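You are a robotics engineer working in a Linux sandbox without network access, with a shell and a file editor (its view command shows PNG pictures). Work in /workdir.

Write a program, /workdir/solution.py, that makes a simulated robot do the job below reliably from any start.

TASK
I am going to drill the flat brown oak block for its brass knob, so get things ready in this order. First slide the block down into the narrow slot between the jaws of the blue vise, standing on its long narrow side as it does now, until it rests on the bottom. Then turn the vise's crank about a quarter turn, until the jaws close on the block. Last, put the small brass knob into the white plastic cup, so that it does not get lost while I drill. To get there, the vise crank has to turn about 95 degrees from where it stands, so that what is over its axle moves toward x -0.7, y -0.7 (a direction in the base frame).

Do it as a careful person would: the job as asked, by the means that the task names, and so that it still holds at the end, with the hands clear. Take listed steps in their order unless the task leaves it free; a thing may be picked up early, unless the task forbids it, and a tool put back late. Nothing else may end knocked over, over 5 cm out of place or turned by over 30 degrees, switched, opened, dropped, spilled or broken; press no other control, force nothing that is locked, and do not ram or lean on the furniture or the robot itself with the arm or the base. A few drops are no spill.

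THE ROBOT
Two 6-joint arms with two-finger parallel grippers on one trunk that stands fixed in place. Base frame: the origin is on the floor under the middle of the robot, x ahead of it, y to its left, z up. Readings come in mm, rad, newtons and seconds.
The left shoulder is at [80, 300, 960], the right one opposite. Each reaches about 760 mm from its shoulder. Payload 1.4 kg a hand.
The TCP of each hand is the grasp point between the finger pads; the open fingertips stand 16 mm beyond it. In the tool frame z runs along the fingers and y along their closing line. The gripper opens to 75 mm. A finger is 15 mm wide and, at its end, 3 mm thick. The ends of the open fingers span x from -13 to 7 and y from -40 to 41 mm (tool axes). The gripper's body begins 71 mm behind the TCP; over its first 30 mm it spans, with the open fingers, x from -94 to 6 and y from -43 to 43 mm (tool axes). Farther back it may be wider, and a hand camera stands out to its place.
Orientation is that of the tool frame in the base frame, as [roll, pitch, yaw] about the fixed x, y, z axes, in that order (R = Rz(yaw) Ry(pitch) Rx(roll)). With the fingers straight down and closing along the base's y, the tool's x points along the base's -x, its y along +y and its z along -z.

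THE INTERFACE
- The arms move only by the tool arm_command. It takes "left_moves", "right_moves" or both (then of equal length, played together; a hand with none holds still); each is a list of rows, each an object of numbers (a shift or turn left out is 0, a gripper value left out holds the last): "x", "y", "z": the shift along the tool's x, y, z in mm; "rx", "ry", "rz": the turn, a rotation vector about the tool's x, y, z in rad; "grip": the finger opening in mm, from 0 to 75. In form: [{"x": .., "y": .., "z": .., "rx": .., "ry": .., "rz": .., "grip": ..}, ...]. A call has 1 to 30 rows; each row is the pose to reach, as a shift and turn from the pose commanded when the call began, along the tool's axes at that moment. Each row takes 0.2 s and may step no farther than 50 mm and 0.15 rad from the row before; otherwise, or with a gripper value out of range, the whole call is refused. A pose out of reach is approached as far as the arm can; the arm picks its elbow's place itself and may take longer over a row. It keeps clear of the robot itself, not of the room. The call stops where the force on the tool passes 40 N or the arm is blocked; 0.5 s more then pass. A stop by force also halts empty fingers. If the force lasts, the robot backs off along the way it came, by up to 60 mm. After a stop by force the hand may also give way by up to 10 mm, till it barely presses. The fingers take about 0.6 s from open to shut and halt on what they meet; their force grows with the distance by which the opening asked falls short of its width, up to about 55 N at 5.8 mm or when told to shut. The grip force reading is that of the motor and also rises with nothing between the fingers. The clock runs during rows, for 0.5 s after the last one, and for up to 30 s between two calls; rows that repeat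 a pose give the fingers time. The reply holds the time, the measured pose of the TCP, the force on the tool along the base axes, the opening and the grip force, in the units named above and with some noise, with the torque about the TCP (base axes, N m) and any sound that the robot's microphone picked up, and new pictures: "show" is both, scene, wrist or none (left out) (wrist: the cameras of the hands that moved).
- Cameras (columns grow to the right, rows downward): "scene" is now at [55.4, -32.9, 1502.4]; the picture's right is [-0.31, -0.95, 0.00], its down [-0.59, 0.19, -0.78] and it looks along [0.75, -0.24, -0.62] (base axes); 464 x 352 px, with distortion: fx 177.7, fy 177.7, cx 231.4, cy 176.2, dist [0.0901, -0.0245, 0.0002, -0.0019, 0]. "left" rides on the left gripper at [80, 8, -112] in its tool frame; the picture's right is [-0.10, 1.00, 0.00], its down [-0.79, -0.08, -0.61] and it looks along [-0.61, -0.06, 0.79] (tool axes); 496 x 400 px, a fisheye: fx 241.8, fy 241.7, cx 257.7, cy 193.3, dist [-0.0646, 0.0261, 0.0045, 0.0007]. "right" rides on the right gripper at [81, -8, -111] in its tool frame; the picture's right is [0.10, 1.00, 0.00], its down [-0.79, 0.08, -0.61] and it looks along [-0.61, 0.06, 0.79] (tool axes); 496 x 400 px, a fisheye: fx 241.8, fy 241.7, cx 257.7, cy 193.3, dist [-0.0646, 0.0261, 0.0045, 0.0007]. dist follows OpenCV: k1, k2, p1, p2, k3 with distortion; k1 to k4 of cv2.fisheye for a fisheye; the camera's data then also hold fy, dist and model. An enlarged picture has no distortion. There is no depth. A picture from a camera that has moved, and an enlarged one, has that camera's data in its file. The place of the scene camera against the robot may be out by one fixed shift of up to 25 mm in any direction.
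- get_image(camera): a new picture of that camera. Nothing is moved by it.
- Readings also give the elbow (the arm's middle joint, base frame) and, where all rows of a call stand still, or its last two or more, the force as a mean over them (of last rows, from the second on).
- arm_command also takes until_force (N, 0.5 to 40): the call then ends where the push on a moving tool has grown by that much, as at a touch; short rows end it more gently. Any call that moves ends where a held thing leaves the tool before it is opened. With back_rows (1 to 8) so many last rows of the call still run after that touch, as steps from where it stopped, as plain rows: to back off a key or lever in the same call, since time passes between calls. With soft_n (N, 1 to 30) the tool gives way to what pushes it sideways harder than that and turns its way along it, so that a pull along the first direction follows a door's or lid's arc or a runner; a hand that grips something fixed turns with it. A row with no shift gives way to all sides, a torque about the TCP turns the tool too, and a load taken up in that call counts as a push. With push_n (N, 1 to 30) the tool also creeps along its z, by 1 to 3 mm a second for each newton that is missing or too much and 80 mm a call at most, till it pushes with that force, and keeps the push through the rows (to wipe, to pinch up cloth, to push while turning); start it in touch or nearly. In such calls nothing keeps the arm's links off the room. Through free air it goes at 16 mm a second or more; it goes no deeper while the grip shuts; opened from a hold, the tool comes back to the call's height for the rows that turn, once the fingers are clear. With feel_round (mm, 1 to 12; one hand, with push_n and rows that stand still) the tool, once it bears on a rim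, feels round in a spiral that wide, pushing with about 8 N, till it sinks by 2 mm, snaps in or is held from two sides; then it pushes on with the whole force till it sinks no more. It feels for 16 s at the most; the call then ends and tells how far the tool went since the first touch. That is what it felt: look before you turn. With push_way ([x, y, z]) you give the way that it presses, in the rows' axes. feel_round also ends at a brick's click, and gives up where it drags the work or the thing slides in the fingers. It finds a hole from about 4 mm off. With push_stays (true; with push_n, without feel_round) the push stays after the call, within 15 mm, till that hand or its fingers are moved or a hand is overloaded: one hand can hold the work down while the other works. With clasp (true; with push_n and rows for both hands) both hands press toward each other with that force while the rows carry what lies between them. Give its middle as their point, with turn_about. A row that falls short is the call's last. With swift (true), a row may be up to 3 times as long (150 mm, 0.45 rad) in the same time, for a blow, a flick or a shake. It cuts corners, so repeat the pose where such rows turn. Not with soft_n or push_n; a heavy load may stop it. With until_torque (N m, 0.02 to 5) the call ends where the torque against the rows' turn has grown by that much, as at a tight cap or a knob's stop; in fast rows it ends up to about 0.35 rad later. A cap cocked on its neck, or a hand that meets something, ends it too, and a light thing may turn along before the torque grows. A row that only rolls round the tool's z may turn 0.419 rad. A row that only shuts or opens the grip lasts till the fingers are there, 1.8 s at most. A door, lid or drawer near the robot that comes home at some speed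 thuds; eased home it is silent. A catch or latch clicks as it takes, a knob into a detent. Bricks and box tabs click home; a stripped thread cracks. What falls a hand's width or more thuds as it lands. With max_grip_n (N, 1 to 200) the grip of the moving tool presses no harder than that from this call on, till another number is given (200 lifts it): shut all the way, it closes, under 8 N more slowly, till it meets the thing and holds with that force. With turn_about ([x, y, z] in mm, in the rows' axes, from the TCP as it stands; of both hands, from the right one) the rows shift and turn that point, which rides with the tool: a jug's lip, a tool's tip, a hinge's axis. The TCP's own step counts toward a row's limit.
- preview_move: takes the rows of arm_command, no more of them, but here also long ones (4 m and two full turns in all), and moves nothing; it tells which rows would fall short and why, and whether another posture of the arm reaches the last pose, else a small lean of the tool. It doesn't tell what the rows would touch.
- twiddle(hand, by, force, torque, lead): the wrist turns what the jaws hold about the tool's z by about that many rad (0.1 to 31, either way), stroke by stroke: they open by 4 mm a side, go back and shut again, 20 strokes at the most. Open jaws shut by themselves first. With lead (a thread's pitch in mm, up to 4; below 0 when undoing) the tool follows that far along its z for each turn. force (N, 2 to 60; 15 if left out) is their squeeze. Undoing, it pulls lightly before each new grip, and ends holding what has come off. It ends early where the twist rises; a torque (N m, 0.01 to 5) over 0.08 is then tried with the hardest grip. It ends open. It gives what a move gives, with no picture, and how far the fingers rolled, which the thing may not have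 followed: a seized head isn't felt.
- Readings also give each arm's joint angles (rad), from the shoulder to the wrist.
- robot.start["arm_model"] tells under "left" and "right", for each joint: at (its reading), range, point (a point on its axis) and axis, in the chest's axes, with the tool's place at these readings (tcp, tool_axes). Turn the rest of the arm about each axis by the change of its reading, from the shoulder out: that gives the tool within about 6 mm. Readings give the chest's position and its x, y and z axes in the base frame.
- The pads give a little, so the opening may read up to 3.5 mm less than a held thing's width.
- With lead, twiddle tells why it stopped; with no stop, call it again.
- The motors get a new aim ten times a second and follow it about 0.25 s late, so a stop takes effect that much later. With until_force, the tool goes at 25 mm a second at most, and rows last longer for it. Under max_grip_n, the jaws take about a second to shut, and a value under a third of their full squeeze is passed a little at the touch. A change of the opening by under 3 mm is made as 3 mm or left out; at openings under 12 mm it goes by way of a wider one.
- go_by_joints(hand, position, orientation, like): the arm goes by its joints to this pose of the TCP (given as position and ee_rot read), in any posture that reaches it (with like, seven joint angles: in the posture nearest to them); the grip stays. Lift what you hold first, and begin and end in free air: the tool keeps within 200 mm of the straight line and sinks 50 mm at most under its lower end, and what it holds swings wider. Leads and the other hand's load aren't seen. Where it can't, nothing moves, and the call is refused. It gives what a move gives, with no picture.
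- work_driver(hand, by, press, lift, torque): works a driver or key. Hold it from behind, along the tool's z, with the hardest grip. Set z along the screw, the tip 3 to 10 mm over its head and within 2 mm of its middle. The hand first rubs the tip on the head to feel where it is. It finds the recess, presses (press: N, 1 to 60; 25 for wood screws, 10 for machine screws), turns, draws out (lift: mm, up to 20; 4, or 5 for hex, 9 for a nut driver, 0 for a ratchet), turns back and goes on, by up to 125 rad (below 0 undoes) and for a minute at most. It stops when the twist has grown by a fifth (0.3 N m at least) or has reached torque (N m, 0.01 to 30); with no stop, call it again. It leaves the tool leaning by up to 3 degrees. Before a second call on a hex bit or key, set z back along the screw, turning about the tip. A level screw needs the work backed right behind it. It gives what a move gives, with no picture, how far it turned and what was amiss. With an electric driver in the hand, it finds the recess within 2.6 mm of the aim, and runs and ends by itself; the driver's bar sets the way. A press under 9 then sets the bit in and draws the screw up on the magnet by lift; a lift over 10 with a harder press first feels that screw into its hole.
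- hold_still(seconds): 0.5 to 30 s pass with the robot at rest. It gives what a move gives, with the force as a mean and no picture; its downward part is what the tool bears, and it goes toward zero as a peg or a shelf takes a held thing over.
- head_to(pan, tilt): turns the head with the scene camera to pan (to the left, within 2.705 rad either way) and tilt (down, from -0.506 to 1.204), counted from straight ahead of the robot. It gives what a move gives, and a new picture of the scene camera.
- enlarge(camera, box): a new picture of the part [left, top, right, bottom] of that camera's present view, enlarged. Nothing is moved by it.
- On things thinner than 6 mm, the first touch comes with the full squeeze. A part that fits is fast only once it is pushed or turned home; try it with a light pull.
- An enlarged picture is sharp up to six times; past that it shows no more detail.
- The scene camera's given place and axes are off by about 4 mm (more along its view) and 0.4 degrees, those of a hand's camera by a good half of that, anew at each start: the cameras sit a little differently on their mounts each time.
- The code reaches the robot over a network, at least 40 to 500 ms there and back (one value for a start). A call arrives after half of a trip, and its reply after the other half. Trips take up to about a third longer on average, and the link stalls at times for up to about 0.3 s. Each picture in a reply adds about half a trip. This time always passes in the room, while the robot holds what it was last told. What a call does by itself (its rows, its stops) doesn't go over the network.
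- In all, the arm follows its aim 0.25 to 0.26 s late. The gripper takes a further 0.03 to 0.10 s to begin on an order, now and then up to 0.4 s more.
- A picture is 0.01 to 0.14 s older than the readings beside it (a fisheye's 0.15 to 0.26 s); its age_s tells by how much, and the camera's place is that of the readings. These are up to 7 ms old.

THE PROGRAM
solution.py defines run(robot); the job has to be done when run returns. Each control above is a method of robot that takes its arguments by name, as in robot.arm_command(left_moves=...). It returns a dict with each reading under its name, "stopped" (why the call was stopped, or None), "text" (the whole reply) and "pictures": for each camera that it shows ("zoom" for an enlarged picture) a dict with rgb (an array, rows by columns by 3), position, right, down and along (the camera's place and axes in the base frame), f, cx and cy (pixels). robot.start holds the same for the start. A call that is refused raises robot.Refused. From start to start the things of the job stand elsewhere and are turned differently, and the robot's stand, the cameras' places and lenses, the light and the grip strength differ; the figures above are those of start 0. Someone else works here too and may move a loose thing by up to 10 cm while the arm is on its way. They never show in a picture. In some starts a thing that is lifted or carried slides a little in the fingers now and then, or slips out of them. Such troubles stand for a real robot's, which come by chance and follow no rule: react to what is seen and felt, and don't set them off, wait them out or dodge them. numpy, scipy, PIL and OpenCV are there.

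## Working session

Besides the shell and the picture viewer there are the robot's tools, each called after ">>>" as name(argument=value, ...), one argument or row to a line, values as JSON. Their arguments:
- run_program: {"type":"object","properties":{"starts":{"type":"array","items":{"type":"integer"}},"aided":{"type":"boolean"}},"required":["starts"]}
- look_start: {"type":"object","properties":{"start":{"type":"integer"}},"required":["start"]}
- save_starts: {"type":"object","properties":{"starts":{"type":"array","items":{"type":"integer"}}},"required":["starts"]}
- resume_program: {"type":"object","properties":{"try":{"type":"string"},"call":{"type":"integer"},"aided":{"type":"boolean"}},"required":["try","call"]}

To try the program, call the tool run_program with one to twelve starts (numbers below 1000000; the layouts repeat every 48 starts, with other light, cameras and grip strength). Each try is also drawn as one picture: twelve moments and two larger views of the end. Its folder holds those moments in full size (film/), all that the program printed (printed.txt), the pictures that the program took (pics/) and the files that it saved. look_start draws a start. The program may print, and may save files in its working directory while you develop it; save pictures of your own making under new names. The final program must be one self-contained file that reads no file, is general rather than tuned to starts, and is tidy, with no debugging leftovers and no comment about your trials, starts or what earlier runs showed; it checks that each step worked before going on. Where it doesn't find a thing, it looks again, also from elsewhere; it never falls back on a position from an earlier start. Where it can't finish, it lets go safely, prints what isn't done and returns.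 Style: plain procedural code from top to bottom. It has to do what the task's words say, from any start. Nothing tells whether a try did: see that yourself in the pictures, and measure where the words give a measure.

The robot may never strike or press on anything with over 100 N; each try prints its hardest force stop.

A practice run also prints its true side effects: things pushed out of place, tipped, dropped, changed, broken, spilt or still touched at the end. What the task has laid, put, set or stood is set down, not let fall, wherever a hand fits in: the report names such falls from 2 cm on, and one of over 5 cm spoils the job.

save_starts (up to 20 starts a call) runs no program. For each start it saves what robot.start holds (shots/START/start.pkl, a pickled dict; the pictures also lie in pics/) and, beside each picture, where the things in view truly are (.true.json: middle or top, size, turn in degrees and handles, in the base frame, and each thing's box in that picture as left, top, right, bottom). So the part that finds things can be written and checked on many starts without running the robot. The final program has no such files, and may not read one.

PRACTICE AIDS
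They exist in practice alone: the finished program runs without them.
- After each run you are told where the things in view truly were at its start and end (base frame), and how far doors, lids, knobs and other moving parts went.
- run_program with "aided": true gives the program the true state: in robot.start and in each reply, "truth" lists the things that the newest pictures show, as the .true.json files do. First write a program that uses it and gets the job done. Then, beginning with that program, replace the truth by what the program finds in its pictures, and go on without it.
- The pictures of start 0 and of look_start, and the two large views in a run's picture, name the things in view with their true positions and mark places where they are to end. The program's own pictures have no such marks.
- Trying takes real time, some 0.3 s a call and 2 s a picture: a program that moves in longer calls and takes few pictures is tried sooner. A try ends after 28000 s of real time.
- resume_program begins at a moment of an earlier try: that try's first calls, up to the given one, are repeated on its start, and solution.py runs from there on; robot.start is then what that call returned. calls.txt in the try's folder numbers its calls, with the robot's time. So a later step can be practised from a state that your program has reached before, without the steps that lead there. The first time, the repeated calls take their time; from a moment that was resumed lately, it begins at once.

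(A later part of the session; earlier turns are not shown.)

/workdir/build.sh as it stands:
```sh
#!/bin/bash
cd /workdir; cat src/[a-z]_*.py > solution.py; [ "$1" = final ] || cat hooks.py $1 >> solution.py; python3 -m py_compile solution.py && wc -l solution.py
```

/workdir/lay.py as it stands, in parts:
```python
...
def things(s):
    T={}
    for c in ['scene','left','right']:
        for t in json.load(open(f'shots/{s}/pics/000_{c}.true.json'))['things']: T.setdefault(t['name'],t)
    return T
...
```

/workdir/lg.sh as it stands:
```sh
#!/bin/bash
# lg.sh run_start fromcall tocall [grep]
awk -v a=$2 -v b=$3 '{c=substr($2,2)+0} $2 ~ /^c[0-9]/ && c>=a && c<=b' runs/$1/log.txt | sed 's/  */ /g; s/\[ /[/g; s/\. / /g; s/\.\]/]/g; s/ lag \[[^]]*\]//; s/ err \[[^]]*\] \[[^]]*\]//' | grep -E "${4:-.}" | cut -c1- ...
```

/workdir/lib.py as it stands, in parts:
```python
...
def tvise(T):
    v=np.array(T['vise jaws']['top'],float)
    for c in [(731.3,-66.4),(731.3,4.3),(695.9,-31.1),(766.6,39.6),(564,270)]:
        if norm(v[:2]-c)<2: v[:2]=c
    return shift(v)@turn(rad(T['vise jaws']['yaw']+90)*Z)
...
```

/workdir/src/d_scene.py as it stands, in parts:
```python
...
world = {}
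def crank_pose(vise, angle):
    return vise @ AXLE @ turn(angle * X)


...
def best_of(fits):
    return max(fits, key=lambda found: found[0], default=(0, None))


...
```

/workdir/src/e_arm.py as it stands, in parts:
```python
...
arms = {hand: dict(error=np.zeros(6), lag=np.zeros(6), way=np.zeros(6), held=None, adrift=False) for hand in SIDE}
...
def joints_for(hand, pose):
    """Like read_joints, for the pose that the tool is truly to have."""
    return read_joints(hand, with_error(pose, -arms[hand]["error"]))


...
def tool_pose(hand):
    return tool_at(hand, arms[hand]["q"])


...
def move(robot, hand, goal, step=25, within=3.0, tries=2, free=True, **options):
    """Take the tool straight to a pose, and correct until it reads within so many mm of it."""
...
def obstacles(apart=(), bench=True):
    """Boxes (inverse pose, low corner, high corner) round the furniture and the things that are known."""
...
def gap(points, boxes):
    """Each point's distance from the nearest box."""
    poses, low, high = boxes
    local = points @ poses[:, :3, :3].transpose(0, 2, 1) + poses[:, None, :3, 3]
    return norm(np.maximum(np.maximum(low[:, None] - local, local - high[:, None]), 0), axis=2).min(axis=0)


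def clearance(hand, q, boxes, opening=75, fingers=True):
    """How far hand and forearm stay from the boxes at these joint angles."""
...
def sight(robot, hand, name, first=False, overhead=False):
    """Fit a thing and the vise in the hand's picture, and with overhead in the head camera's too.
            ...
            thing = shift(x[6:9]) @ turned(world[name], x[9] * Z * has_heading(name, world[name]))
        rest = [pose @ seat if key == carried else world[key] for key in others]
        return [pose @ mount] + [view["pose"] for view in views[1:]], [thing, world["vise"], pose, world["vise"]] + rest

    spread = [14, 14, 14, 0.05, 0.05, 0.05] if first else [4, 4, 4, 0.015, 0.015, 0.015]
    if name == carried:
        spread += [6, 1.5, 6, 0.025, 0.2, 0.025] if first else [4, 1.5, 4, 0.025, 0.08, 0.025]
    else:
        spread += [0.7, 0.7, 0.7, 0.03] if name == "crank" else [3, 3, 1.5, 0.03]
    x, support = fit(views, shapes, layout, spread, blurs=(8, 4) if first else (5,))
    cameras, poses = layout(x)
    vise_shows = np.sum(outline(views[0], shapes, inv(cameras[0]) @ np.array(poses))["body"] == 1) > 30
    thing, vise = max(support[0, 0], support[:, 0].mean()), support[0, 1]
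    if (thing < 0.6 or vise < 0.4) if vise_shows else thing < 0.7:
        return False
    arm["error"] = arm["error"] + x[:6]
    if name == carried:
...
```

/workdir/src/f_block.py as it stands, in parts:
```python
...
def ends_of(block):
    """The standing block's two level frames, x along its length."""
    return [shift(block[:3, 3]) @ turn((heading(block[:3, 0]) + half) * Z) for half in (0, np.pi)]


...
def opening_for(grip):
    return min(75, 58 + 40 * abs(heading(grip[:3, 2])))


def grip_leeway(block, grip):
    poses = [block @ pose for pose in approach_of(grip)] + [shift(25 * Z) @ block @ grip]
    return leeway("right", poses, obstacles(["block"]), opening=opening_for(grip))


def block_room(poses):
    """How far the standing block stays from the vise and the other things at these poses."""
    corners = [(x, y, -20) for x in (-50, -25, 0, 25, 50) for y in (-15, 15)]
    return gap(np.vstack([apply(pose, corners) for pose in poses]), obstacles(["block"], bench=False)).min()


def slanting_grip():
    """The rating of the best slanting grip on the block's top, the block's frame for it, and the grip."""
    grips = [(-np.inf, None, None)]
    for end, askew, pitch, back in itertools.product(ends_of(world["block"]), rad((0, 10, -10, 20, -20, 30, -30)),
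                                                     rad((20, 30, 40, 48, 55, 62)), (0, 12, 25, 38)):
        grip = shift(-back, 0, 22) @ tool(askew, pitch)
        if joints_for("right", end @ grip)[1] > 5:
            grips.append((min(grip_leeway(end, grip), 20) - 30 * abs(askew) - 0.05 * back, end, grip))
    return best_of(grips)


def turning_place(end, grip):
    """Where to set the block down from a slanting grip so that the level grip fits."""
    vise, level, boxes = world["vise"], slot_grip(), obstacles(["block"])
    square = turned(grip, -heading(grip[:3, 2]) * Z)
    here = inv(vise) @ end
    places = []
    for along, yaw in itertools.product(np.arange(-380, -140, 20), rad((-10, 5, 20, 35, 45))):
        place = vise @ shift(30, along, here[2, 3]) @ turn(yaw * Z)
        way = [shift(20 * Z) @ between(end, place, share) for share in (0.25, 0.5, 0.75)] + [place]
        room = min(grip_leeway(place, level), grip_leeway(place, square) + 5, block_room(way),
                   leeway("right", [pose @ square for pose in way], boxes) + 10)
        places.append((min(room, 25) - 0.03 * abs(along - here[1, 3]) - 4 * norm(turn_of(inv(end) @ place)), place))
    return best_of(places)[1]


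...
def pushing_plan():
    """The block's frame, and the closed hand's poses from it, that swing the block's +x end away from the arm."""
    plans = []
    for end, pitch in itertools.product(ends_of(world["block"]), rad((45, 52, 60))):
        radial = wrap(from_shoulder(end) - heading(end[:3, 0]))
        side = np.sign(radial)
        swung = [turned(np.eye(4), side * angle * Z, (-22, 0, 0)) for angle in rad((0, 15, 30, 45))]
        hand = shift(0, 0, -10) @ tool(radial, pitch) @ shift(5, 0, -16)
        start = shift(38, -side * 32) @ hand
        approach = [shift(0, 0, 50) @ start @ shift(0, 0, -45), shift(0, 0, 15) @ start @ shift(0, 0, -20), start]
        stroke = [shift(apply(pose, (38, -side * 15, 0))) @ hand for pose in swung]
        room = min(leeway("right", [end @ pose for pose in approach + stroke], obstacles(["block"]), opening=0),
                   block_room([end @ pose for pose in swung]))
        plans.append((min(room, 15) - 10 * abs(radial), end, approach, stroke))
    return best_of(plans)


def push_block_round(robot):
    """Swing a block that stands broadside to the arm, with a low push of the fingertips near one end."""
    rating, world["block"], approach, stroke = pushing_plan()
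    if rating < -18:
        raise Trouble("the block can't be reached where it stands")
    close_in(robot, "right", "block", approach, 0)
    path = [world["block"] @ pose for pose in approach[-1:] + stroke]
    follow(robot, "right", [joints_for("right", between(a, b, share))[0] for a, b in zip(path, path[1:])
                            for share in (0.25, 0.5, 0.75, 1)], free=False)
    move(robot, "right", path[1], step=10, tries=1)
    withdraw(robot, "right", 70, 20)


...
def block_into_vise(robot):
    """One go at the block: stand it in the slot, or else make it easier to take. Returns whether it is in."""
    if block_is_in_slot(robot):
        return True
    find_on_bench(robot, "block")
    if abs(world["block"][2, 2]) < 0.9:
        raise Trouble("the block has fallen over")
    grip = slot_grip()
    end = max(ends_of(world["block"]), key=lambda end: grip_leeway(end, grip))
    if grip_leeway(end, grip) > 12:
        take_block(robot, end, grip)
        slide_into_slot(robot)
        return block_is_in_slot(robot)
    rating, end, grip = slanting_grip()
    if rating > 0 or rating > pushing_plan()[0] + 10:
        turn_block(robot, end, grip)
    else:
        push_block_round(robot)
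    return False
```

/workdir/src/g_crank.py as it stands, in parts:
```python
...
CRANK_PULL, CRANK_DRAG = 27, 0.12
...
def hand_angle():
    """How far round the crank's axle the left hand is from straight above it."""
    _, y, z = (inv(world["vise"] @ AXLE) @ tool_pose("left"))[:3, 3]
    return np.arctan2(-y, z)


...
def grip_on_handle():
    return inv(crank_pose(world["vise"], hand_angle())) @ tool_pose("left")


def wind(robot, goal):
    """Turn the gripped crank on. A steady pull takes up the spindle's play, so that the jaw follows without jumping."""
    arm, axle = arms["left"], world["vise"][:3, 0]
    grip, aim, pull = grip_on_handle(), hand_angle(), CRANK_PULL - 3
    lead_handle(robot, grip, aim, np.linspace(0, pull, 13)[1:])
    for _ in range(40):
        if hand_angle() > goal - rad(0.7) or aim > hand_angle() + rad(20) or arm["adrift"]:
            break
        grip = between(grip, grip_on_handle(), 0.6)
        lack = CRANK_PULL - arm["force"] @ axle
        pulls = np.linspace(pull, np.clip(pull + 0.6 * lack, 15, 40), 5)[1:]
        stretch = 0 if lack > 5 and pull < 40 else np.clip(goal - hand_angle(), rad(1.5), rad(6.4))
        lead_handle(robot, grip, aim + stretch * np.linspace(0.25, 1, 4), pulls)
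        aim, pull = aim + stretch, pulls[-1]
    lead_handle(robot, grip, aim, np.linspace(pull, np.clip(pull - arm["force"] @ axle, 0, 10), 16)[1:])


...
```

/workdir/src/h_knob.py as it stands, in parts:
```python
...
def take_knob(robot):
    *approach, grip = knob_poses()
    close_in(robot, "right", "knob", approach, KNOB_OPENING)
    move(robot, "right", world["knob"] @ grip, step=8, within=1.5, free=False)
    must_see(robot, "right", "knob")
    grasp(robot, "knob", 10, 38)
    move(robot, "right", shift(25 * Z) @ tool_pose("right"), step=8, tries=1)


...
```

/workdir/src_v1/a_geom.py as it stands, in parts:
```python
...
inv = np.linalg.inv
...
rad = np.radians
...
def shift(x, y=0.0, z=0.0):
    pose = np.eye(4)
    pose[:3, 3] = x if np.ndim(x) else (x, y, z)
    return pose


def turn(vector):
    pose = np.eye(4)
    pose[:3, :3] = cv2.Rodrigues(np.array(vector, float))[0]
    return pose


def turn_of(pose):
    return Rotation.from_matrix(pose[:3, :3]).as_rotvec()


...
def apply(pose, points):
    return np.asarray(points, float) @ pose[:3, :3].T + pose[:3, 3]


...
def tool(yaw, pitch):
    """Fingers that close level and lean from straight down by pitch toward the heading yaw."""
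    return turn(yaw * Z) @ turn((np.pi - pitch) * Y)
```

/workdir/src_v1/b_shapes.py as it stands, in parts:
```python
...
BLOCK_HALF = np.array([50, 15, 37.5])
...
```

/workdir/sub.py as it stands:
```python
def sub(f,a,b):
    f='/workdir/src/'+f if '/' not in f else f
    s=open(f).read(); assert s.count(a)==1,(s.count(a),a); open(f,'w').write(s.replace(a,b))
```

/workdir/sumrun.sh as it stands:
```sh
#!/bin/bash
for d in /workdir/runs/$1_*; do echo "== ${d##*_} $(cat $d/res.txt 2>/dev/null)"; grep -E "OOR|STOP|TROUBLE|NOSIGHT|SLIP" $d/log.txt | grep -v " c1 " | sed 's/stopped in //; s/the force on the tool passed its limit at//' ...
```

>>> run_program(
  starts=[26,72,63,52,19],
  aided=true,
)

```text
start 26: the program ran to its end; ended at 98 s after 52 calls; force stops 0; side effects: none; picture: runs/039_start26/film.png
truly, at the start (base frame, mm): oak block middle [574.0, -56.0, 917.0], turned -81.0 degrees; vise jaws top [564.0, 270.0, 958.0], turned -90.0 degrees; vise crank middle [413.0, 270.0, 960.0], turned to 0.0 degrees (shut 0.0, open 360.0); cabinet knob middle [571.0, -201.0, 893.0], turned -32.0 degrees; oil measuring cup middle [726.0, -144.0, 930.0], turned -142.0 degrees; vise jaw middle [519.0, 270.0, 968.0], slid to 0.0 (shut 0.0, open 42.0); drive sprocket middle [680.0, -314.0, 886.0], turned 90.0 degrees; drive sprocket middle [680.0, -454.0, 886.0], turned 90.0 degrees; sponge middle [734.0, 321.0, 896.0]
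truly, at the end (base frame, mm): oak block middle [574.0, -56.0, 917.0], turned -81.0 degrees; vise crank middle [415.0, 240.0, 930.0], turned to 89.8 degrees (shut 0.0, open 360.0); cabinet knob middle [571.0, -201.0, 893.0], turned -32.0 degrees; oil measuring cup middle [726.0, -144.0, 930.0], turned -142.0 degrees; vise jaw middle [521.0, 270.0, 968.0], slid to 1.2 (shut 0.0, open 42.0)
truly, parts that move: vise crank turns from 0 (shut) to 360 (open) degrees: 0 at the start, -0.8 to 90 on the way, 89.8 at the end; vise jaw slides from 0 (shut) to 42 (open) mm: 0 at the start, 0 to 1.2 on the way, 1.2 at the end
t 97 calls 52

start 72: the program ran to its end; ended at 88 s after 50 calls; force stops 0; side effects: none; picture: runs/039_start72/film.png
truly, at the start (base frame, mm): oak block middle [570.0, -21.0, 917.0], turned 90.0 degrees; vise jaws top [564.0, 270.0, 958.0], turned -90.0 degrees; vise crank middle [413.0, 270.0, 960.0], turned to 0.0 degrees (shut 0.0, open 360.0); cabinet knob middle [583.0, -131.0, 893.0], turned -176.0 degrees; oil measuring cup middle [751.0, -198.0, 930.0], turned -95.0 degrees; vise jaw middle [519.0, 270.0, 968.0], slid to 0.0 (shut 0.0, open 42.0); drive sprocket middle [680.0, -321.0, 886.0], turned 90.0 degrees; drive sprocket middle [680.0, -461.0, 886.0], turned 90.0 degrees; sponge middle [734.0, 321.0, 896.0]
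truly, at the end (base frame, mm): oak block middle [570.0, -21.0, 917.0], turned 90.0 degrees; vise crank middle [415.0, 240.0, 929.0], turned to 91.3 degrees (shut 0.0, open 360.0); cabinet knob middle [583.0, -131.0, 893.0], turned -176.0 degrees; oil measuring cup middle [751.0, -198.0, 930.0], turned -95.0 degrees; vise jaw middle [521.0, 270.0, 968.0], slid to 1.3 (shut 0.0, open 42.0)
truly, parts that move: vise crank turns from 0 (shut) to 360 (open) degrees: 0 at the start, 0 to 91.3 on the way, 91.3 at the end; vise jaw slides from 0 (shut) to 42 (open) mm: 0 at the start, 0 to 1.3 on the way, 1.3 at the end
t 87 calls 50

start 63: the program ran to its end; ended at 56 s after 39 calls; force stops 0; side effects: none; picture: runs/039_start63/film.png
truly, at the start (base frame, mm): oak block middle [622.0, -136.0, 917.0], turned 90.0 degrees; vise jaws top [731.0, 4.0, 958.0], turned -135.0 degrees; vise crank middle [625.0, 111.0, 960.0], turned to 0.0 degrees (shut 0.0, open 360.0); cabinet knob middle [524.0, -244.0, 893.0], turned -22.0 degrees; oil measuring cup middle [716.0, -308.0, 930.0], turned -33.0 degrees; drive sprocket middle [481.0, -410.0, 886.0], turned 45.0 degrees; drive sprocket middle [382.0, -509.0, 886.0], turned 45.0 degrees; rag cabinet top drawer middle [631.0, -349.0, 713.0], slid to -0.0 (shut 0.0, open 392.0); valve cover middle [530.0, -601.0, 902.0], turned 45.0 degrees; vise jaw middle [700.0, 36.0, 968.0], slid to 0.0 (shut 0.0, open 42.0)
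truly, at the end (base frame, mm): oak block middle [622.0, -136.0, 917.0], turned 90.0 degrees; vise crank middle [604.0, 89.0, 929.0], turned to 92.0 degrees (shut 0.0, open 360.0); cabinet knob middle [524.0, -244.0, 893.0], turned -22.0 degrees; oil measuring cup middle [716.0, -308.0, 930.0], turned -33.0 degrees; drive sprocket middle [382.0, -509.0, 886.0], turned 45.0 degrees; drive sprocket middle [481.0, -410.0, 886.0], turned 45.0 degrees; valve cover middle [530.0, -601.0, 902.0], turned 45.0 degrees; washer heat dial middle [-1.0, -748.0, 800.0], turned to -0.0 degrees (shut 0.0, open 80.0)
truly, parts that move: vise crank turns from 0 (shut) to 360 (open) degrees: 0 at the start, 0 to 92 on the way, 92 at the end; rag cabinet top drawer slides from 0 (shut) to 392 (open) mm: -0 at the start, -0 to -0 on the way, -0 at the end; vise jaw slides from 0 (shut) to 42 (open) mm: 0 at the start, 0 to 1.2 on the way, 1.2 at the end; washer heat dial turns from 0 (shut) to 80 (open) degrees: -0 at the start, -0 to -0 on the way, -0 at the end
t 56 calls 39

start 52: the program ran to its end; ended at 71 s after 50 calls; force stops 0; side effects: none; picture: runs/039_start52/film.png
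truly, at the start (base frame, mm): oak block middle [590.0, 99.0, 917.0], turned 167.0 degrees; vise jaws top [564.0, 270.0, 958.0], turned -90.0 degrees; vise crank middle [413.0, 270.0, 960.0], turned to 0.0 degrees (shut 0.0, open 360.0); cabinet knob middle [678.0, -190.0, 893.0], turned -132.0 degrees; oil measuring cup middle [662.0, -76.0, 930.0], turned -163.0 degrees; vise jaw middle [519.0, 270.0, 968.0], slid to 0.0 (shut 0.0, open 42.0); drive sprocket middle [680.0, -326.0, 886.0], turned 90.0 degrees; drive sprocket middle [680.0, -466.0, 886.0], turned 90.0 degrees
truly, at the end (base frame, mm): oak block middle [590.0, 99.0, 917.0], turned 167.0 degrees; vise crank middle [415.0, 241.0, 925.0], turned to 100.1 degrees (shut 0.0, open 360.0); cabinet knob middle [678.0, -190.0, 893.0], turned -132.0 degrees; oil measuring cup middle [662.0, -76.0, 930.0], turned -163.0 degrees; vise jaw middle [521.0, 270.0, 968.0], slid to 1.2 (shut 0.0, open 42.0)
truly, parts that move: vise crank turns from 0 (shut) to 360 (open) degrees: 0 at the start, -0.7 to 100.2 on the way, 100.1 at the end; vise jaw slides from 0 (shut) to 42 (open) mm: 0 at the start, 0 to 1.2 on the way, 1.2 at the end
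t 71 calls 50

start 19: the program ran to its end; ended at 71 s after 39 calls; force stops 0; side effects: none; picture: runs/039_start19/film.png
truly, at the start (base frame, mm): oak block middle [561.0, -175.0, 917.0], turned 45.0 degrees; vise jaws top [767.0, 40.0, 958.0], turned -135.0 degrees; vise crank middle [660.0, 146.0, 960.0], turned to 0.0 degrees (shut 0.0, open 360.0); cabinet knob middle [488.0, -281.0, 893.0], turned -131.0 degrees; oil measuring cup middle [658.0, -365.0, 930.0], turned 59.0 degrees; drive sprocket middle [426.0, -465.0, 886.0], turned 45.0 degrees; drive sprocket middle [327.0, -564.0, 886.0], turned 45.0 degrees; valve cover middle [476.0, -655.0, 902.0], turned 45.0 degrees; rag cabinet top drawer middle [667.0, -313.0, 713.0], slid to -0.0 (shut 0.0, open 392.0); vise jaw middle [735.0, 71.0, 968.0], slid to 0.0 (shut 0.0, open 42.0)
truly, at the end (base frame, mm): oak block middle [561.0, -175.0, 917.0], turned 45.0 degrees; vise crank middle [640.0, 124.0, 930.0], turned to 89.4 degrees (shut 0.0, open 360.0); cabinet knob middle [488.0, -281.0, 893.0], turned -131.0 degrees; oil measuring cup middle [658.0, -365.0, 930.0], turned 59.0 degrees; drive sprocket middle [327.0, -564.0, 886.0], turned 45.0 degrees; drive sprocket middle [426.0, -465.0, 886.0], turned 45.0 degrees; valve cover middle [476.0, -655.0, 902.0], turned 45.0 degrees; washer heat dial middle [34.0, -713.0, 800.0], turned to -0.0 degrees (shut 0.0, open 80.0)
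truly, parts that move: vise crank turns from 0 (shut) to 360 (open) degrees: 0 at the start, 0 to 89.4 on the way, 89.4 at the end; rag cabinet top drawer slides from 0 (shut) to 392 (open) mm: -0 at the start, -0 to -0 on the way, -0 at the end; vise jaw slides from 0 (shut) to 42 (open) mm: 0 at the start, 0 to 1.1 on the way, 1.1 at the end; washer heat dial turns from 0 (shut) to 80 (open) degrees: -0 at the start, -0 to -0 on the way, -0 at the end
t 70 calls 39
```

```bash
cd /workdir; ./sumrun.sh 039
```

```text
== start19 24/23[-0:+0.00] 27/27 27/29 26/27 26/28 25/25 26/28 26/26 26/28 26/23 28/25 29/24 31/29 30/29 29/27 29/28 2/3[89:-0.14] end 89:-0.14
 
== start26 24/25[-1:+0.01] 25/27 25/28 24/28 24/19 29/29 27/20 31/32 29/25 30/23 32/27 32/30 31/29 30/28 29/27 29/27 29/28 28/27 1/4[90:-0.05] end 90:-0.05
 
== start52 24/23[-1:+0.01] 26/23 29/27 28/25 30/20 34/32 31/20 35/28 34/24 36/28 35/30 33/28 33/29 31/29 30/29 29/27 30/26 30/29 29/26 3/3[100:-0.19] end 100:-0.19
 
== start63 24/23[0:-0.00] 26/27 26/27 26/26 27/28 26/29 25/27 25/26 26/24 27/24 29/29 28/28 28/26 28/28 27/29 26/25 27/26 1/2[92:-0.08] end 92:-0.08
 
== start72 24/27[0:-0.00] 24/30 22/24 24/30 22/18 28/30 26/18 31/38 25/18 30/25 31/28 31/26 31/28 31/28 30/26 31/26 32/28 31/27 31/28 30/27 3/5[91:+0.03] end 91:+0.03
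 
```

```bash
cd /workdir; python3 - <<'E'
from sub import sub
sub('g_crank.py','''def wind(robot, goal):''','''def reading_ahead(robot):
    """How far the loaded hand's reading runs ahead of the crank, as the hand's camera shows."""
    error, read = arms["left"]["error"], hand_angle()
    world["crank"] = crank_pose(world["vise"], read - rad(4))
    sight(robot, "left", "crank", first=True)
    arms["left"]["error"] = error
    return read - turn_of(inv(world["vise"]) @ world["crank"])[0]


def wind(robot, goal):''')
sub('g_crank.py','''    grip, aim, pull = grip_on_handle(), hand_angle(), CRANK_PULL - 3
''','''    grip, aim, pull, ahead = grip_on_handle(), hand_angle(), CRANK_PULL - 3, None
''')
sub('g_crank.py','''        if hand_angle() > goal - rad(0.7) or aim > hand_angle() + rad(20) or arm["adrift"]:
            break
''','''        if ahead is None and hand_angle() > goal - rad(9):
            ahead = reading_ahead(robot)
        rest = goal + (ahead or 0) - hand_angle()
        if rest < rad(0.7) or aim > hand_angle() + rad(20) or arm["adrift"]:
            break
''')
sub('g_crank.py','np.clip(goal - hand_angle(), rad(1.5), rad(6.4))','np.clip(rest, rad(1.5), rad(6.4))')
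sub('e_arm.py','[0.7, 0.7, 0.7, 0.03] if name == "crank"','[0.7, 0.7, 0.7, 0.08 if first else 0.03] if name == "crank"')
E
./build.sh; ./lg.sh 030_start4 100 200 | cut -c1-150 | tail -42
```

```text
1487 solution.py
139.2 c111 sight knob sup 0.98 0.00 d [-3.4 -19.7 -9.4] [173.3 -473.7 -64.3] | true [171 -475 -65]
141.4 c113 move [154 -476 -26] miss [-2.5 -0.9 -7.1] 1.2 F [-6 -1 0]
141.4 c114 NOSIGHT knob sup 0.67 0.00 d [0.9 1.1 3.4] [173.3 -473.7 -64.3] | true [171 -475 -65]
141.4 c115 sight knob sup 0.71 0.00 d [-4.7 0.2 -0.3] [173.5 -473.7 -64.3] | true [171 -475 -65]
141.4 c115 TROUBLE in move a pose is out of the arm's reach
142.6 c116 grip 54.6 -> 54.6
150.0 c118 travel right [3 14 -30 15 8 3]
150.0 c120 find cup True [99.8 -345.3 -28.6] | true [98 -346 -28]
150.0 c122 find knob True [173.2 -474.6 -64.4] | true [171 -475 -65]
151.7 c123 grip 56 -> 54.6
156.5 c124 travel right [-5 8 -5 12 -10 -7]
156.5 c125 sight knob sup 0.98 0.00 d [-3.4 -22.6 -6.4] [173.3 -473.5 -64.4] | true [171 -475 -65]
158.8 c127 move [154 -476 -26] miss [-12.1 -2.2 -32.3] 5.4 F [-4 -1 1]
158.8 c128 sight knob sup 0.73 0.00 d [-0.1 0.6 3.5] [173.4 -473.8 -64.8] | true [171 -475 -65]
161.5 c131 move [166 -475 -57] miss [-9.2 -2 -17.4] 2.9 F [-10 -0 14]
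161.5 c132 sight knob sup 0.85 0.00 d [-0.2 1 10.9] [173.5 -474.4 -66.4] | true [171 -475 -65]
164.5 c135 move [166 -475 -59] miss [2.1 0.6 7.6] 1.0 F [-5 -0 10]
164.5 c136 sight knob sup 0.85 0.00 d [-0.5 0.6 -10.6] [173.8 -474.8 -64.9] | true [171 -475 -65]
167.1 c139 move [166 -476 -57] miss [-4.8 -0.1 -16.7] 1.8 F [-10 0 11]
167.1 c140 sight knob sup 0.87 0.00 d [0.9 0.9 10.1] [173.3 -475.3 -66.3] | true [171 -475 -65]
169.4 c142 move [166 -476 -63] miss [-2.3 1.4 8.1] 0.6 F [-11 1 10]
169.4 c143 sight knob sup 0.83 0.00 d [0.6 0.1 -8.5] [172.9 -475.3 -65.1] | true [171 -475 -65]
170.8 c144 grip 0 -> 30.0
172.2 c145 move [171 -481 -41] miss [0.4 -1.7 -21.5] 0.4 F [-0 1 3]
172.2 c145 TROUBLE in move a pose is out of the arm's reach
179.3 c147 travel right [-0 13 -18 24 8 4]
179.3 c149 find cup True [99.8 -345.4 -28.6] | true [98 -346 -28]
187.0 c151 move [30 -369 77] miss [-0.3 -1.1 0.4] 0.5 F [-7 -3 -4]
187.0 c152 sight cup sup 0.99 0.91 d [15.3 -5.6 0.3] [99 -345.8 -28.1] | true [98 -346 -28]
188.7 c153 move [91 -348 63] miss [0.1 0.4 1.6] 0.4 F [-12 -5 -4]
188.7 c154 sight cup sup 0.98 0.89 d [0.5 0.3 0.4] [99.2 -345.7 -27.6] | true [98 -346 -28]
191.3 c156 move [91 -348 40] miss [-0.2 1.1 -5 ] 0.7 F [6 2 1]
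192.4 c157 move [91 -348 24] miss [-0.4 -0 5 ] 0.8 F [12 5 3]
193.3 c158 grip 42 -> 41.9
193.3 c158 released
194.9 c159 move [91 -348 79] miss [-0.3 -1.7 5.1] 0.6 F [-9 -3 -3]
196.1 c160 move [30 -369 77] miss [0.9 -1.3 -3.7] 1.2 F [8 2 2]
201.9 c161 travel right [-9 6 -21 15 -0 6]
201.9 c163 find cup True [106.5 -342.3 -28.7] | true [104 -343 -28]
201.9 c164 find knob False -
201.9 c165 inslot True 0.98 [1.8 0.7 35.4] yaw -3.0 tilt 0.0 | true [1 0 37] yaw -3 tilt 0
201.9 c165 end
```

```bash
cd /workdir; cat t5.py; python3 - <<'E'
from sub import sub
sub('f_block.py','''    for end, askew, pitch, back in itertools.product(ends_of(world["block"]), rad((0, 10, -10, 20, -20, 30, -30)),
                                                     rad((20, 30, 40, 48, 55, 62)), (0, 12, 25, 38)):
        grip = shift(-back, 0, 22) @ tool(askew, pitch)
''','''    holds = list(itertools.product(rad((20, 30, 40, 48, 55, 62)), (0, 12, 25, 38))) + [(rad(70), 38), (rad(77), 38)]
    for end, askew, (pitch, back) in itertools.product(ends_of(world["block"]), rad((0, 10, -10, 20, -20, 30, -30)), holds):
        grip = shift(-back, 0, 22) @ tool(askew, pitch)
''')
E
./build.sh final; time python3 t5.py
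```

```text
from lib import *
from lay import things
for s in range(36):
    T=things(s); world.clear(); V=world['vise']=tvise(T); world['crank']=crank_pose(V,0); b=T['oak block']; world['block']=shift(b['centre'])@turn(rad(b['yaw'])*Z)
    for n,k in (('knob','cabinet knob'),('cup','oil measuring cup')):
        if k in T: world[n]=shift(T[k]['centre'])
    g=slot_grip(); lw=max(grip_leeway(e,g) for e in ends_of(world['block'])); t=time.time()
    print(s,'p%.0f'%np.degrees(np.arccos(-g[2,2])),'r%.0f'%(joints_for('right',in_slot(5,0)@g)[1]),'lev %.0f'%lw,end=' ')
    if lw<=15:
        r,e,gr=slanting_grip(); pp=pushing_plan()
        print('slant %.0f push %.0f'%(r,pp[0]),'y%.0f'%np.degrees(heading(pp[1][:3,0])),end=' ')
        if gr is not None:
            pl=turning_place(e,gr); r=inv(V)@pl
            print('ask %.0f p%.0f lee %.0f'%(np.degrees(heading(gr[:3,2])),np.degrees(np.arccos(-gr[2,2])),grip_leeway(e,gr)),'lev %.0f'%(grip_leeway(pl,g)),end=' ')
    if 'knob' in world:
        world['block']=in_slot(0,0); kg=knob_poses()[-1]; o,i=cup_entry(); print('| knob p%.0f cup p%.0f depth %.0f'%(np.degrees(np.arccos(-kg[2,2])),np.degrees(np.arccos(-o[2,2])),50-apply(i,PINCH)[2]),end='')
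    print()
1398 solution.py
0 p88 r67 lev -16 slant 20 push 7 y57 ask 0 p55 lee 26 lev 36 | knob p32 cup p65 depth 4
1 p88 r52 lev -16 slant 11 push 6 y69 ask -10 p55 lee 17 lev 36 | knob p25 cup p55 depth 8
2 p88 r67 lev -16 slant 20 push 9 y38 ask 0 p40 lee 46 lev 36 | knob p25 cup p60 depth 8
3 p88 r94 lev -16 slant 20 push 1 y31 ask 0 p48 lee 38 lev 36 | knob p52 cup p30 depth 16
4 p96 r-11 lev 25 | knob p46 cup p55 depth 8
5 p88 r94 lev -16 slant 20 push 9 y46 ask 0 p40 lee 31 lev 36 | knob p25 cup p60 depth 8
6 p88 r52 lev -146 slant 20 push 4 y72 ask 0 p55 lee 33 lev 36 | knob p25 cup p45 depth 16
7 p88 r52 lev 13 slant 19 push 6 y-34 ask 0 p62 lee 21 lev 42 | knob p39 cup p45 depth 16
8 p88 r52 lev -16 slant 20 push 6 y42 ask 0 p55 lee 31 lev 36 | knob p52 cup p45 depth 16
9 p88 r52 lev 36 | knob p25 cup p65 depth 4
10 p92 r16 lev -16 slant 20 push 13 y24 ask 0 p40 lee 31 lev 29 | knob p25 cup p60 depth 8
11 p88 r67 lev -207 slant -26 push -1 y89 ask -20 p62 lee -16 lev 14 | knob p32 cup p30 depth 16
12 p88 r52 lev 37 | knob p46 cup p45 depth 16
13 p88 r94 lev -16 slant 20 push 8 y49 ask 0 p30 lee 41 lev 36 
14 p88 r52 lev 22 | knob p32 cup p30 depth 16
15 p88 r52 lev -204 slant 4 push 2 y90 ask -30 p55 lee 21 lev 36 | knob p25 cup p60 depth 8
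16 p88 r52 lev 37 | knob p25 cup p30 depth 16
17 p88 r67 lev -200 slant 15 push 3 y75 ask -10 p62 lee 26 lev 36 | knob p25 cup p60 depth 8
18 p88 r52 lev -16 slant 20 push 12 y34 ask 0 p48 lee 34 lev 36 | knob p25 cup p80 depth -4
19 p92 r16 lev -16 slant 20 push 10 y45 ask 0 p40 lee 46 lev 29 | knob p25 cup p55 depth 12
20 p88 r94 lev 26 | knob p25 cup p30 depth 16
21 p92 r16 lev -16 slant 20 push 9 y48 ask 0 p48 lee 21 lev 32 | knob p25 cup p60 depth 8
22 p88 r94 lev -16 slant 4 push -14 y45 ask 0 p40 lee 4 lev 36 | knob p46 cup p45 depth 16
23 p88 r52 lev -16 slant 14 push 3 y45 ask 0 p62 lee 16 lev 42 | knob p46 cup p50 depth 12
24 p96 r-11 lev -103 slant 14 push 4 y90 ask -10 p62 lee 26 lev 25 | knob p32 cup p70 depth 0
25 p88 r67 lev 35 | knob p25 cup p50 depth 12
26 p96 r-11 lev -214 slant 4 push 2 y99 ask -30 p55 lee 25 lev 25 | knob p32 cup p65 depth 4
27 p88 r94 lev -170 slant 14 push 4 y73 ask -10 p48 lee 20 lev 36 | knob p39 cup p45 depth 16
28 p88 r52 lev -16 slant 15 push 6 y68 ask 0 p62 lee 17 lev 36 | knob p25 cup p65 depth 4
29 p88 r52 lev -16 slant 18 push 6 y65 ask 0 p55 lee 18 lev 36 | knob p25 cup p60 depth 8
30 p88 r67 lev -209 slant -17 push -4 y-71 ask 30 p62 lee -1 lev 36 | knob p52 cup p45 depth 16
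31 p88 r52 lev -16 slant 20 push 8 y57 ask 0 p48 lee 31 lev 36 | knob p46 cup p55 depth 12
32 p88 r52 lev -105 slant 8 push 2 y81 ask -20 p62 lee 26 lev 36 | knob p25 cup p55 depth 8
33 p88 r52 lev -181 slant 15 push 3 y76 ask -10 p40 lee 26 lev 35 
34 p88 r94 lev -16 slant 18 push -5 y45 ask 0 p55 lee 21 lev 36 | knob p46 cup p55 depth 12
35 p88 r52 lev -12 slant 20 push 13 y28 ask 0 p40 lee 44 lev 36 | knob p25 cup p65 depth 4
real	0m15.982s
user	0m15.998s
sys	0m0.072s
```

```bash
cd /workdir; cat > t9.py <<'E'
from lib import *
from lay import things
for s in (30,11):
    T=things(s); world.clear(); V=world['vise']=tvise(T); world['crank']=crank_pose(V,0); b=T['oak block']; world['block']=shift(b['centre'])@turn(rad(b['yaw'])*Z)
    for n,k in (('knob','cabinet knob'),('cup','oil measuring cup')):
        if k in T: world[n]=shift(T[k]['centre'])
    B=obstacles(['block']); R=[]
    for (ie,end),a,p,back,h in itertools.product(enumerate(ends_of(world['block'])),(20,30,35,40,45,-20,-30,-35,-40,-45),(48,55,62,70,77,85),(0,25,38,44),(22,30)):
        g=shift(-back,0,h)@tool(rad(a),rad(p)); P=[end@x for x in [shift(0,0,55)@g@shift(0,0,-45),shift(0,0,20)@g@shift(0,0,-30),g,shift(25*Z)@g]]
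        J=[joints_for('right',x) for x in P]
        if J[2][1]<0: continue
        r=[j[1] for j in J]; c=[clearance('right',j[0],B,75) for j in J]
        R.append((min(min(r),min(c),20)-30*rad(abs(a)),ie,a,p,back,h,np.round(r),np.round(c)))
    R.sort(key=lambda r:-r[0])
    for r in R[:9]: print(s,'%.0f'%r[0],*r[1:])
E
python3 t9.py
```

```text
30 2 0 35 85 0 22 [49. 53. 61. 61.] [30. 25. 20. 20.]
30 2 0 35 85 0 30 [49. 53. 61. 61.] [30. 25. 20. 20.]
30 1 0 35 77 0 30 [59. 62. 69. 67.] [30. 24. 19. 19.]
30 1 0 30 85 0 30 [35. 39. 46. 46.] [22. 19. 16. 16.]
30 1 0 35 77 0 22 [59. 62. 69. 69.] [29. 24. 19. 19.]
30 0 0 30 77 0 30 [46. 49. 56. 51.] [22. 18. 16. 16.]
30 0 0 30 85 0 22 [35. 39. 46. 46.] [22. 19. 16. 16.]
30 0 0 35 70 0 30 [44. 55. 54. 46.] [31. 25. 18. 19.]
30 -0 0 30 77 0 22 [46. 49. 56. 53.] [21. 18. 16. 16.]
11 -4 0 45 77 0 22 [34. 37. 44. 44.] [25. 24. 24. 25.]
11 -4 0 45 77 0 30 [34. 37. 44. 44.] [26. 24. 25. 25.]
11 -4 0 45 85 0 22 [21. 25. 32. 32.] [25. 24. 24. 25.]
11 -4 0 45 85 0 30 [21. 25. 32. 32.] [25. 24. 24. 25.]
11 -9 1 -45 48 0 22 [14. 30. 31. 21.] [50. 18. 29. 29.]
11 -11 0 45 70 0 22 [13. 28. 34. 26.] [26. 24. 25. 25.]
11 -12 1 -45 55 0 30 [40. 54. 53. 43.] [37. 12. 28. 28.]
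11 -12 1 -45 55 0 22 [44. 57. 56. 46.] [30. 12. 28. 28.]
11 -12 1 -45 62 0 22 [74. 85. 79. 71.] [13. 11. 26. 29.]
```

```bash
cd /workdir; python3 - <<'E'
from sub import sub
s=open('src/f_block.py').read()
a=s.index('def slanting_grip(');b=s.index('def turning_place')
s=s[:a]+'''def straddle(askew, pitch, back, depth):
    """A grip so deep over the block's top and so far back from its middle, and how far the open fingers stay from it."""
    sunk = (depth + 7 * np.sin(pitch)) / np.cos(pitch)
    grip = shift(-back, 0, BLOCK_HALF[2] - depth) @ turn(askew * Z)
    grip = grip @ shift(np.clip(np.sin(pitch) * (sunk - 24) / 2, 0, 15)) @ tool(0, pitch)
    pads = [(x, side * opening_for(grip) / 2, z) for side in (-1, 1) for x in (-13, 7) for z in range(16, -57, -8)]
    return grip, gap(apply(grip, pads), (np.eye(4)[None], -BLOCK_HALF[None], BLOCK_HALF[None])).min()


def slanting_grip():
    """The rating of the best slanting grip on the block's top, the block's frame for it, and the grip."""
    grips = [(-np.inf, None, None)]
    for askew, pitch, back, depth in itertools.product(rad((0, 10, -10, 20, -20, 28, -28, 35, -35)),
                                                       rad((20, 30, 40, 48, 55, 62, 70)), (0, 12, 25, 38), (15, 8, 3)):
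        grip, room = straddle(askew, pitch, back, depth)
        cost = 20 * abs(askew) + back / depth + 0.25 * (15 - depth) + 2 * max(8 - room, 0)
        grips += [(min(grip_leeway(end, grip), 20) - cost, end, grip) for end in ends_of(world["block"])
                  if room > 4 and 20 - cost > best_of(grips)[0] and joints_for("right", end @ grip)[1] > 5]
    return best_of(grips)


'''+s[b:]
s=s.replace('''    for end, pitch in itertools.product(ends_of(world["block"]), rad((45, 52, 60))):''','''    for end, pitch, swing in itertools.product(ends_of(world["block"]), rad((45, 52, 60)), rad((30, 20))):''')
s=s.replace('''(-22, 0, 0)) for angle in rad((0, 15, 30, 45))]''','''(-50, 0, 0)) for angle in np.linspace(0, swing, 4)]''')
s=s.replace('''                   block_room([end @ pose for pose in swung]))
        plans.append((min(room, 15) - 10 * abs(radial), end, approach, stroke))''','''                   3 * block_room([end @ pose for pose in swung]) - 15)
        plans.append((min(room, 15) - 10 * (abs(radial) - swing), end, approach, stroke))''')
s=s.replace('if rating < -18:','if rating < -15:').replace('rating > 0 or rating > pushing_plan()[0] + 10','rating > -3 or rating > pushing_plan()[0]')
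open('src/f_block.py','w').write(s)
E
sed -i "s/'lev %.0f'%(grip_leeway(pl,g)),end=' ')/'at',gr[:3,3].round(),'lev %.0f'%(grip_leeway(pl,g)),'%.1fs'%(time.time()-t),end=' ')/; s/if 'knob' in world:/if 0:/" t5.py
./build.sh final; python3 t5.py | grep slant | cut -c1-110
```

```text
1408 solution.py
0 p88 r67 lev -16 slant 20 push 12 y57 ask 0 p55 lee 24 at [ 5.  0. 22.] lev 36 0.4s 
1 p88 r52 lev -16 slant 15 push 11 y69 ask 0 p70 lee 18 at [ 2.  0. 34.] lev 36 0.4s 
2 p88 r67 lev -16 slant 20 push 15 y38 ask 0 p40 lee 47 at [ 0.  0. 22.] lev 36 0.4s 
3 p88 r94 lev -16 slant 20 push -1 y31 ask 0 p48 lee 36 at [ 2.  0. 22.] lev 36 0.4s 
5 p88 r94 lev -16 slant 20 push 15 y46 ask 0 p40 lee 30 at [ 0.  0. 22.] lev 36 0.4s 
6 p88 r52 lev -146 slant 20 push 10 y72 ask 0 p55 lee 32 at [ 5.  0. 22.] lev 36 0.4s 
7 p88 r52 lev 13 slant 20 push 11 y-34 ask 0 p70 lee 40 at [15.  0. 22.] lev 42 0.4s 
8 p88 r52 lev -16 slant 20 push 16 y42 ask 0 p55 lee 28 at [ 5.  0. 22.] lev 36 0.4s 
10 p92 r16 lev -16 slant 20 push 19 y24 ask 0 p40 lee 31 at [ 0.  0. 22.] lev 29 0.3s 
11 p88 r67 lev -207 slant -21 push 2 y-91 ask -28 p55 lee -8 at [ 0.  0. 34.] lev 56 0.5s 
13 p88 r94 lev -16 slant 20 push 13 y49 ask 0 p30 lee 41 at [ 0.  0. 22.] lev 36 0.4s 
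15 p88 r52 lev -204 slant 7 push 7 y90 ask -20 p70 lee 18 at [ 2. -1. 34.] lev 42 0.5s 
17 p88 r67 lev -200 slant 17 push 9 y75 ask -10 p62 lee 26 at [ 9. -2. 22.] lev 36 0.4s 
18 p88 r52 lev -16 slant 20 push 17 y34 ask 0 p48 lee 34 at [ 2.  0. 22.] lev 36 0.4s 
19 p92 r16 lev -16 slant 20 push 15 y45 ask 0 p40 lee 47 at [ 0.  0. 22.] lev 29 0.4s 
21 p92 r16 lev -16 slant 20 push 15 y48 ask 0 p55 lee 22 at [ 5.  0. 22.] lev 32 0.4s 
22 p88 r94 lev -16 slant 5 push 3 y45 ask 0 p40 lee 8 at [ 0.  0. 34.] lev 36 0.8s 
23 p88 r52 lev -16 slant 13 push 5 y45 ask 0 p62 lee 15 at [-29.   0.  22.] lev 42 0.5s 
24 p96 r-11 lev -103 slant 15 push 10 y90 ask -10 p62 lee 22 at [-16.  -2.  22.] lev 25 0.5s 
26 p96 r-11 lev -214 slant 7 push 7 y99 ask -28 p55 lee 27 at [ 0.  0. 34.] lev 25 0.5s 
27 p88 r94 lev -170 slant 15 push 9 y73 ask -10 p40 lee 22 at [-25.  -0.  22.] lev 36 0.5s 
28 p88 r52 lev -16 slant 17 push 12 y68 ask -10 p62 lee 26 at [ 9. -2. 22.] lev 36 0.4s 
29 p88 r52 lev -16 slant 20 push 12 y65 ask 0 p55 lee 20 at [ 5.  0. 22.] lev 36 0.4s 
30 p88 r67 lev -209 slant -11 push 6 y-71 ask 28 p70 lee 8 at [-4.  4. 30.] lev 36 0.4s 
31 p88 r52 lev -16 slant 20 push 13 y57 ask 0 p48 lee 30 at [ 2.  0. 22.] lev 36 0.4s 
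32 p88 r52 lev -105 slant 11 push 5 y81 ask -20 p62 lee 24 at [-16.  -3.  22.] lev 36 0.4s 
33 p88 r52 lev -181 slant 17 push 8 y76 ask -10 p40 lee 26 at [ 0. -0. 22.] lev 35 0.5s 
34 p88 r94 lev -16 slant 15 push -10 y-135 ask 0 p55 lee 17 at [-33.   0.  22.] lev 36 0.5s 
35 p88 r52 lev -12 slant 20 push 18 y28 ask 0 p40 lee 43 at [ 0.  0. 22.] lev 36 0.3s 
```

```bash
cd /workdir; python3 - <<'E'
from sub import sub
sub('h_knob.py','''    move(robot, "right", shift(25 * Z) @ tool_pose("right"), step=8, tries=1)''','''    move(robot, "right", shift(20 * Z) @ tool_pose("right") @ shift(0, 0, -15), step=8, tries=1)''')
E
./build.sh
```

```text
1497 solution.py
```

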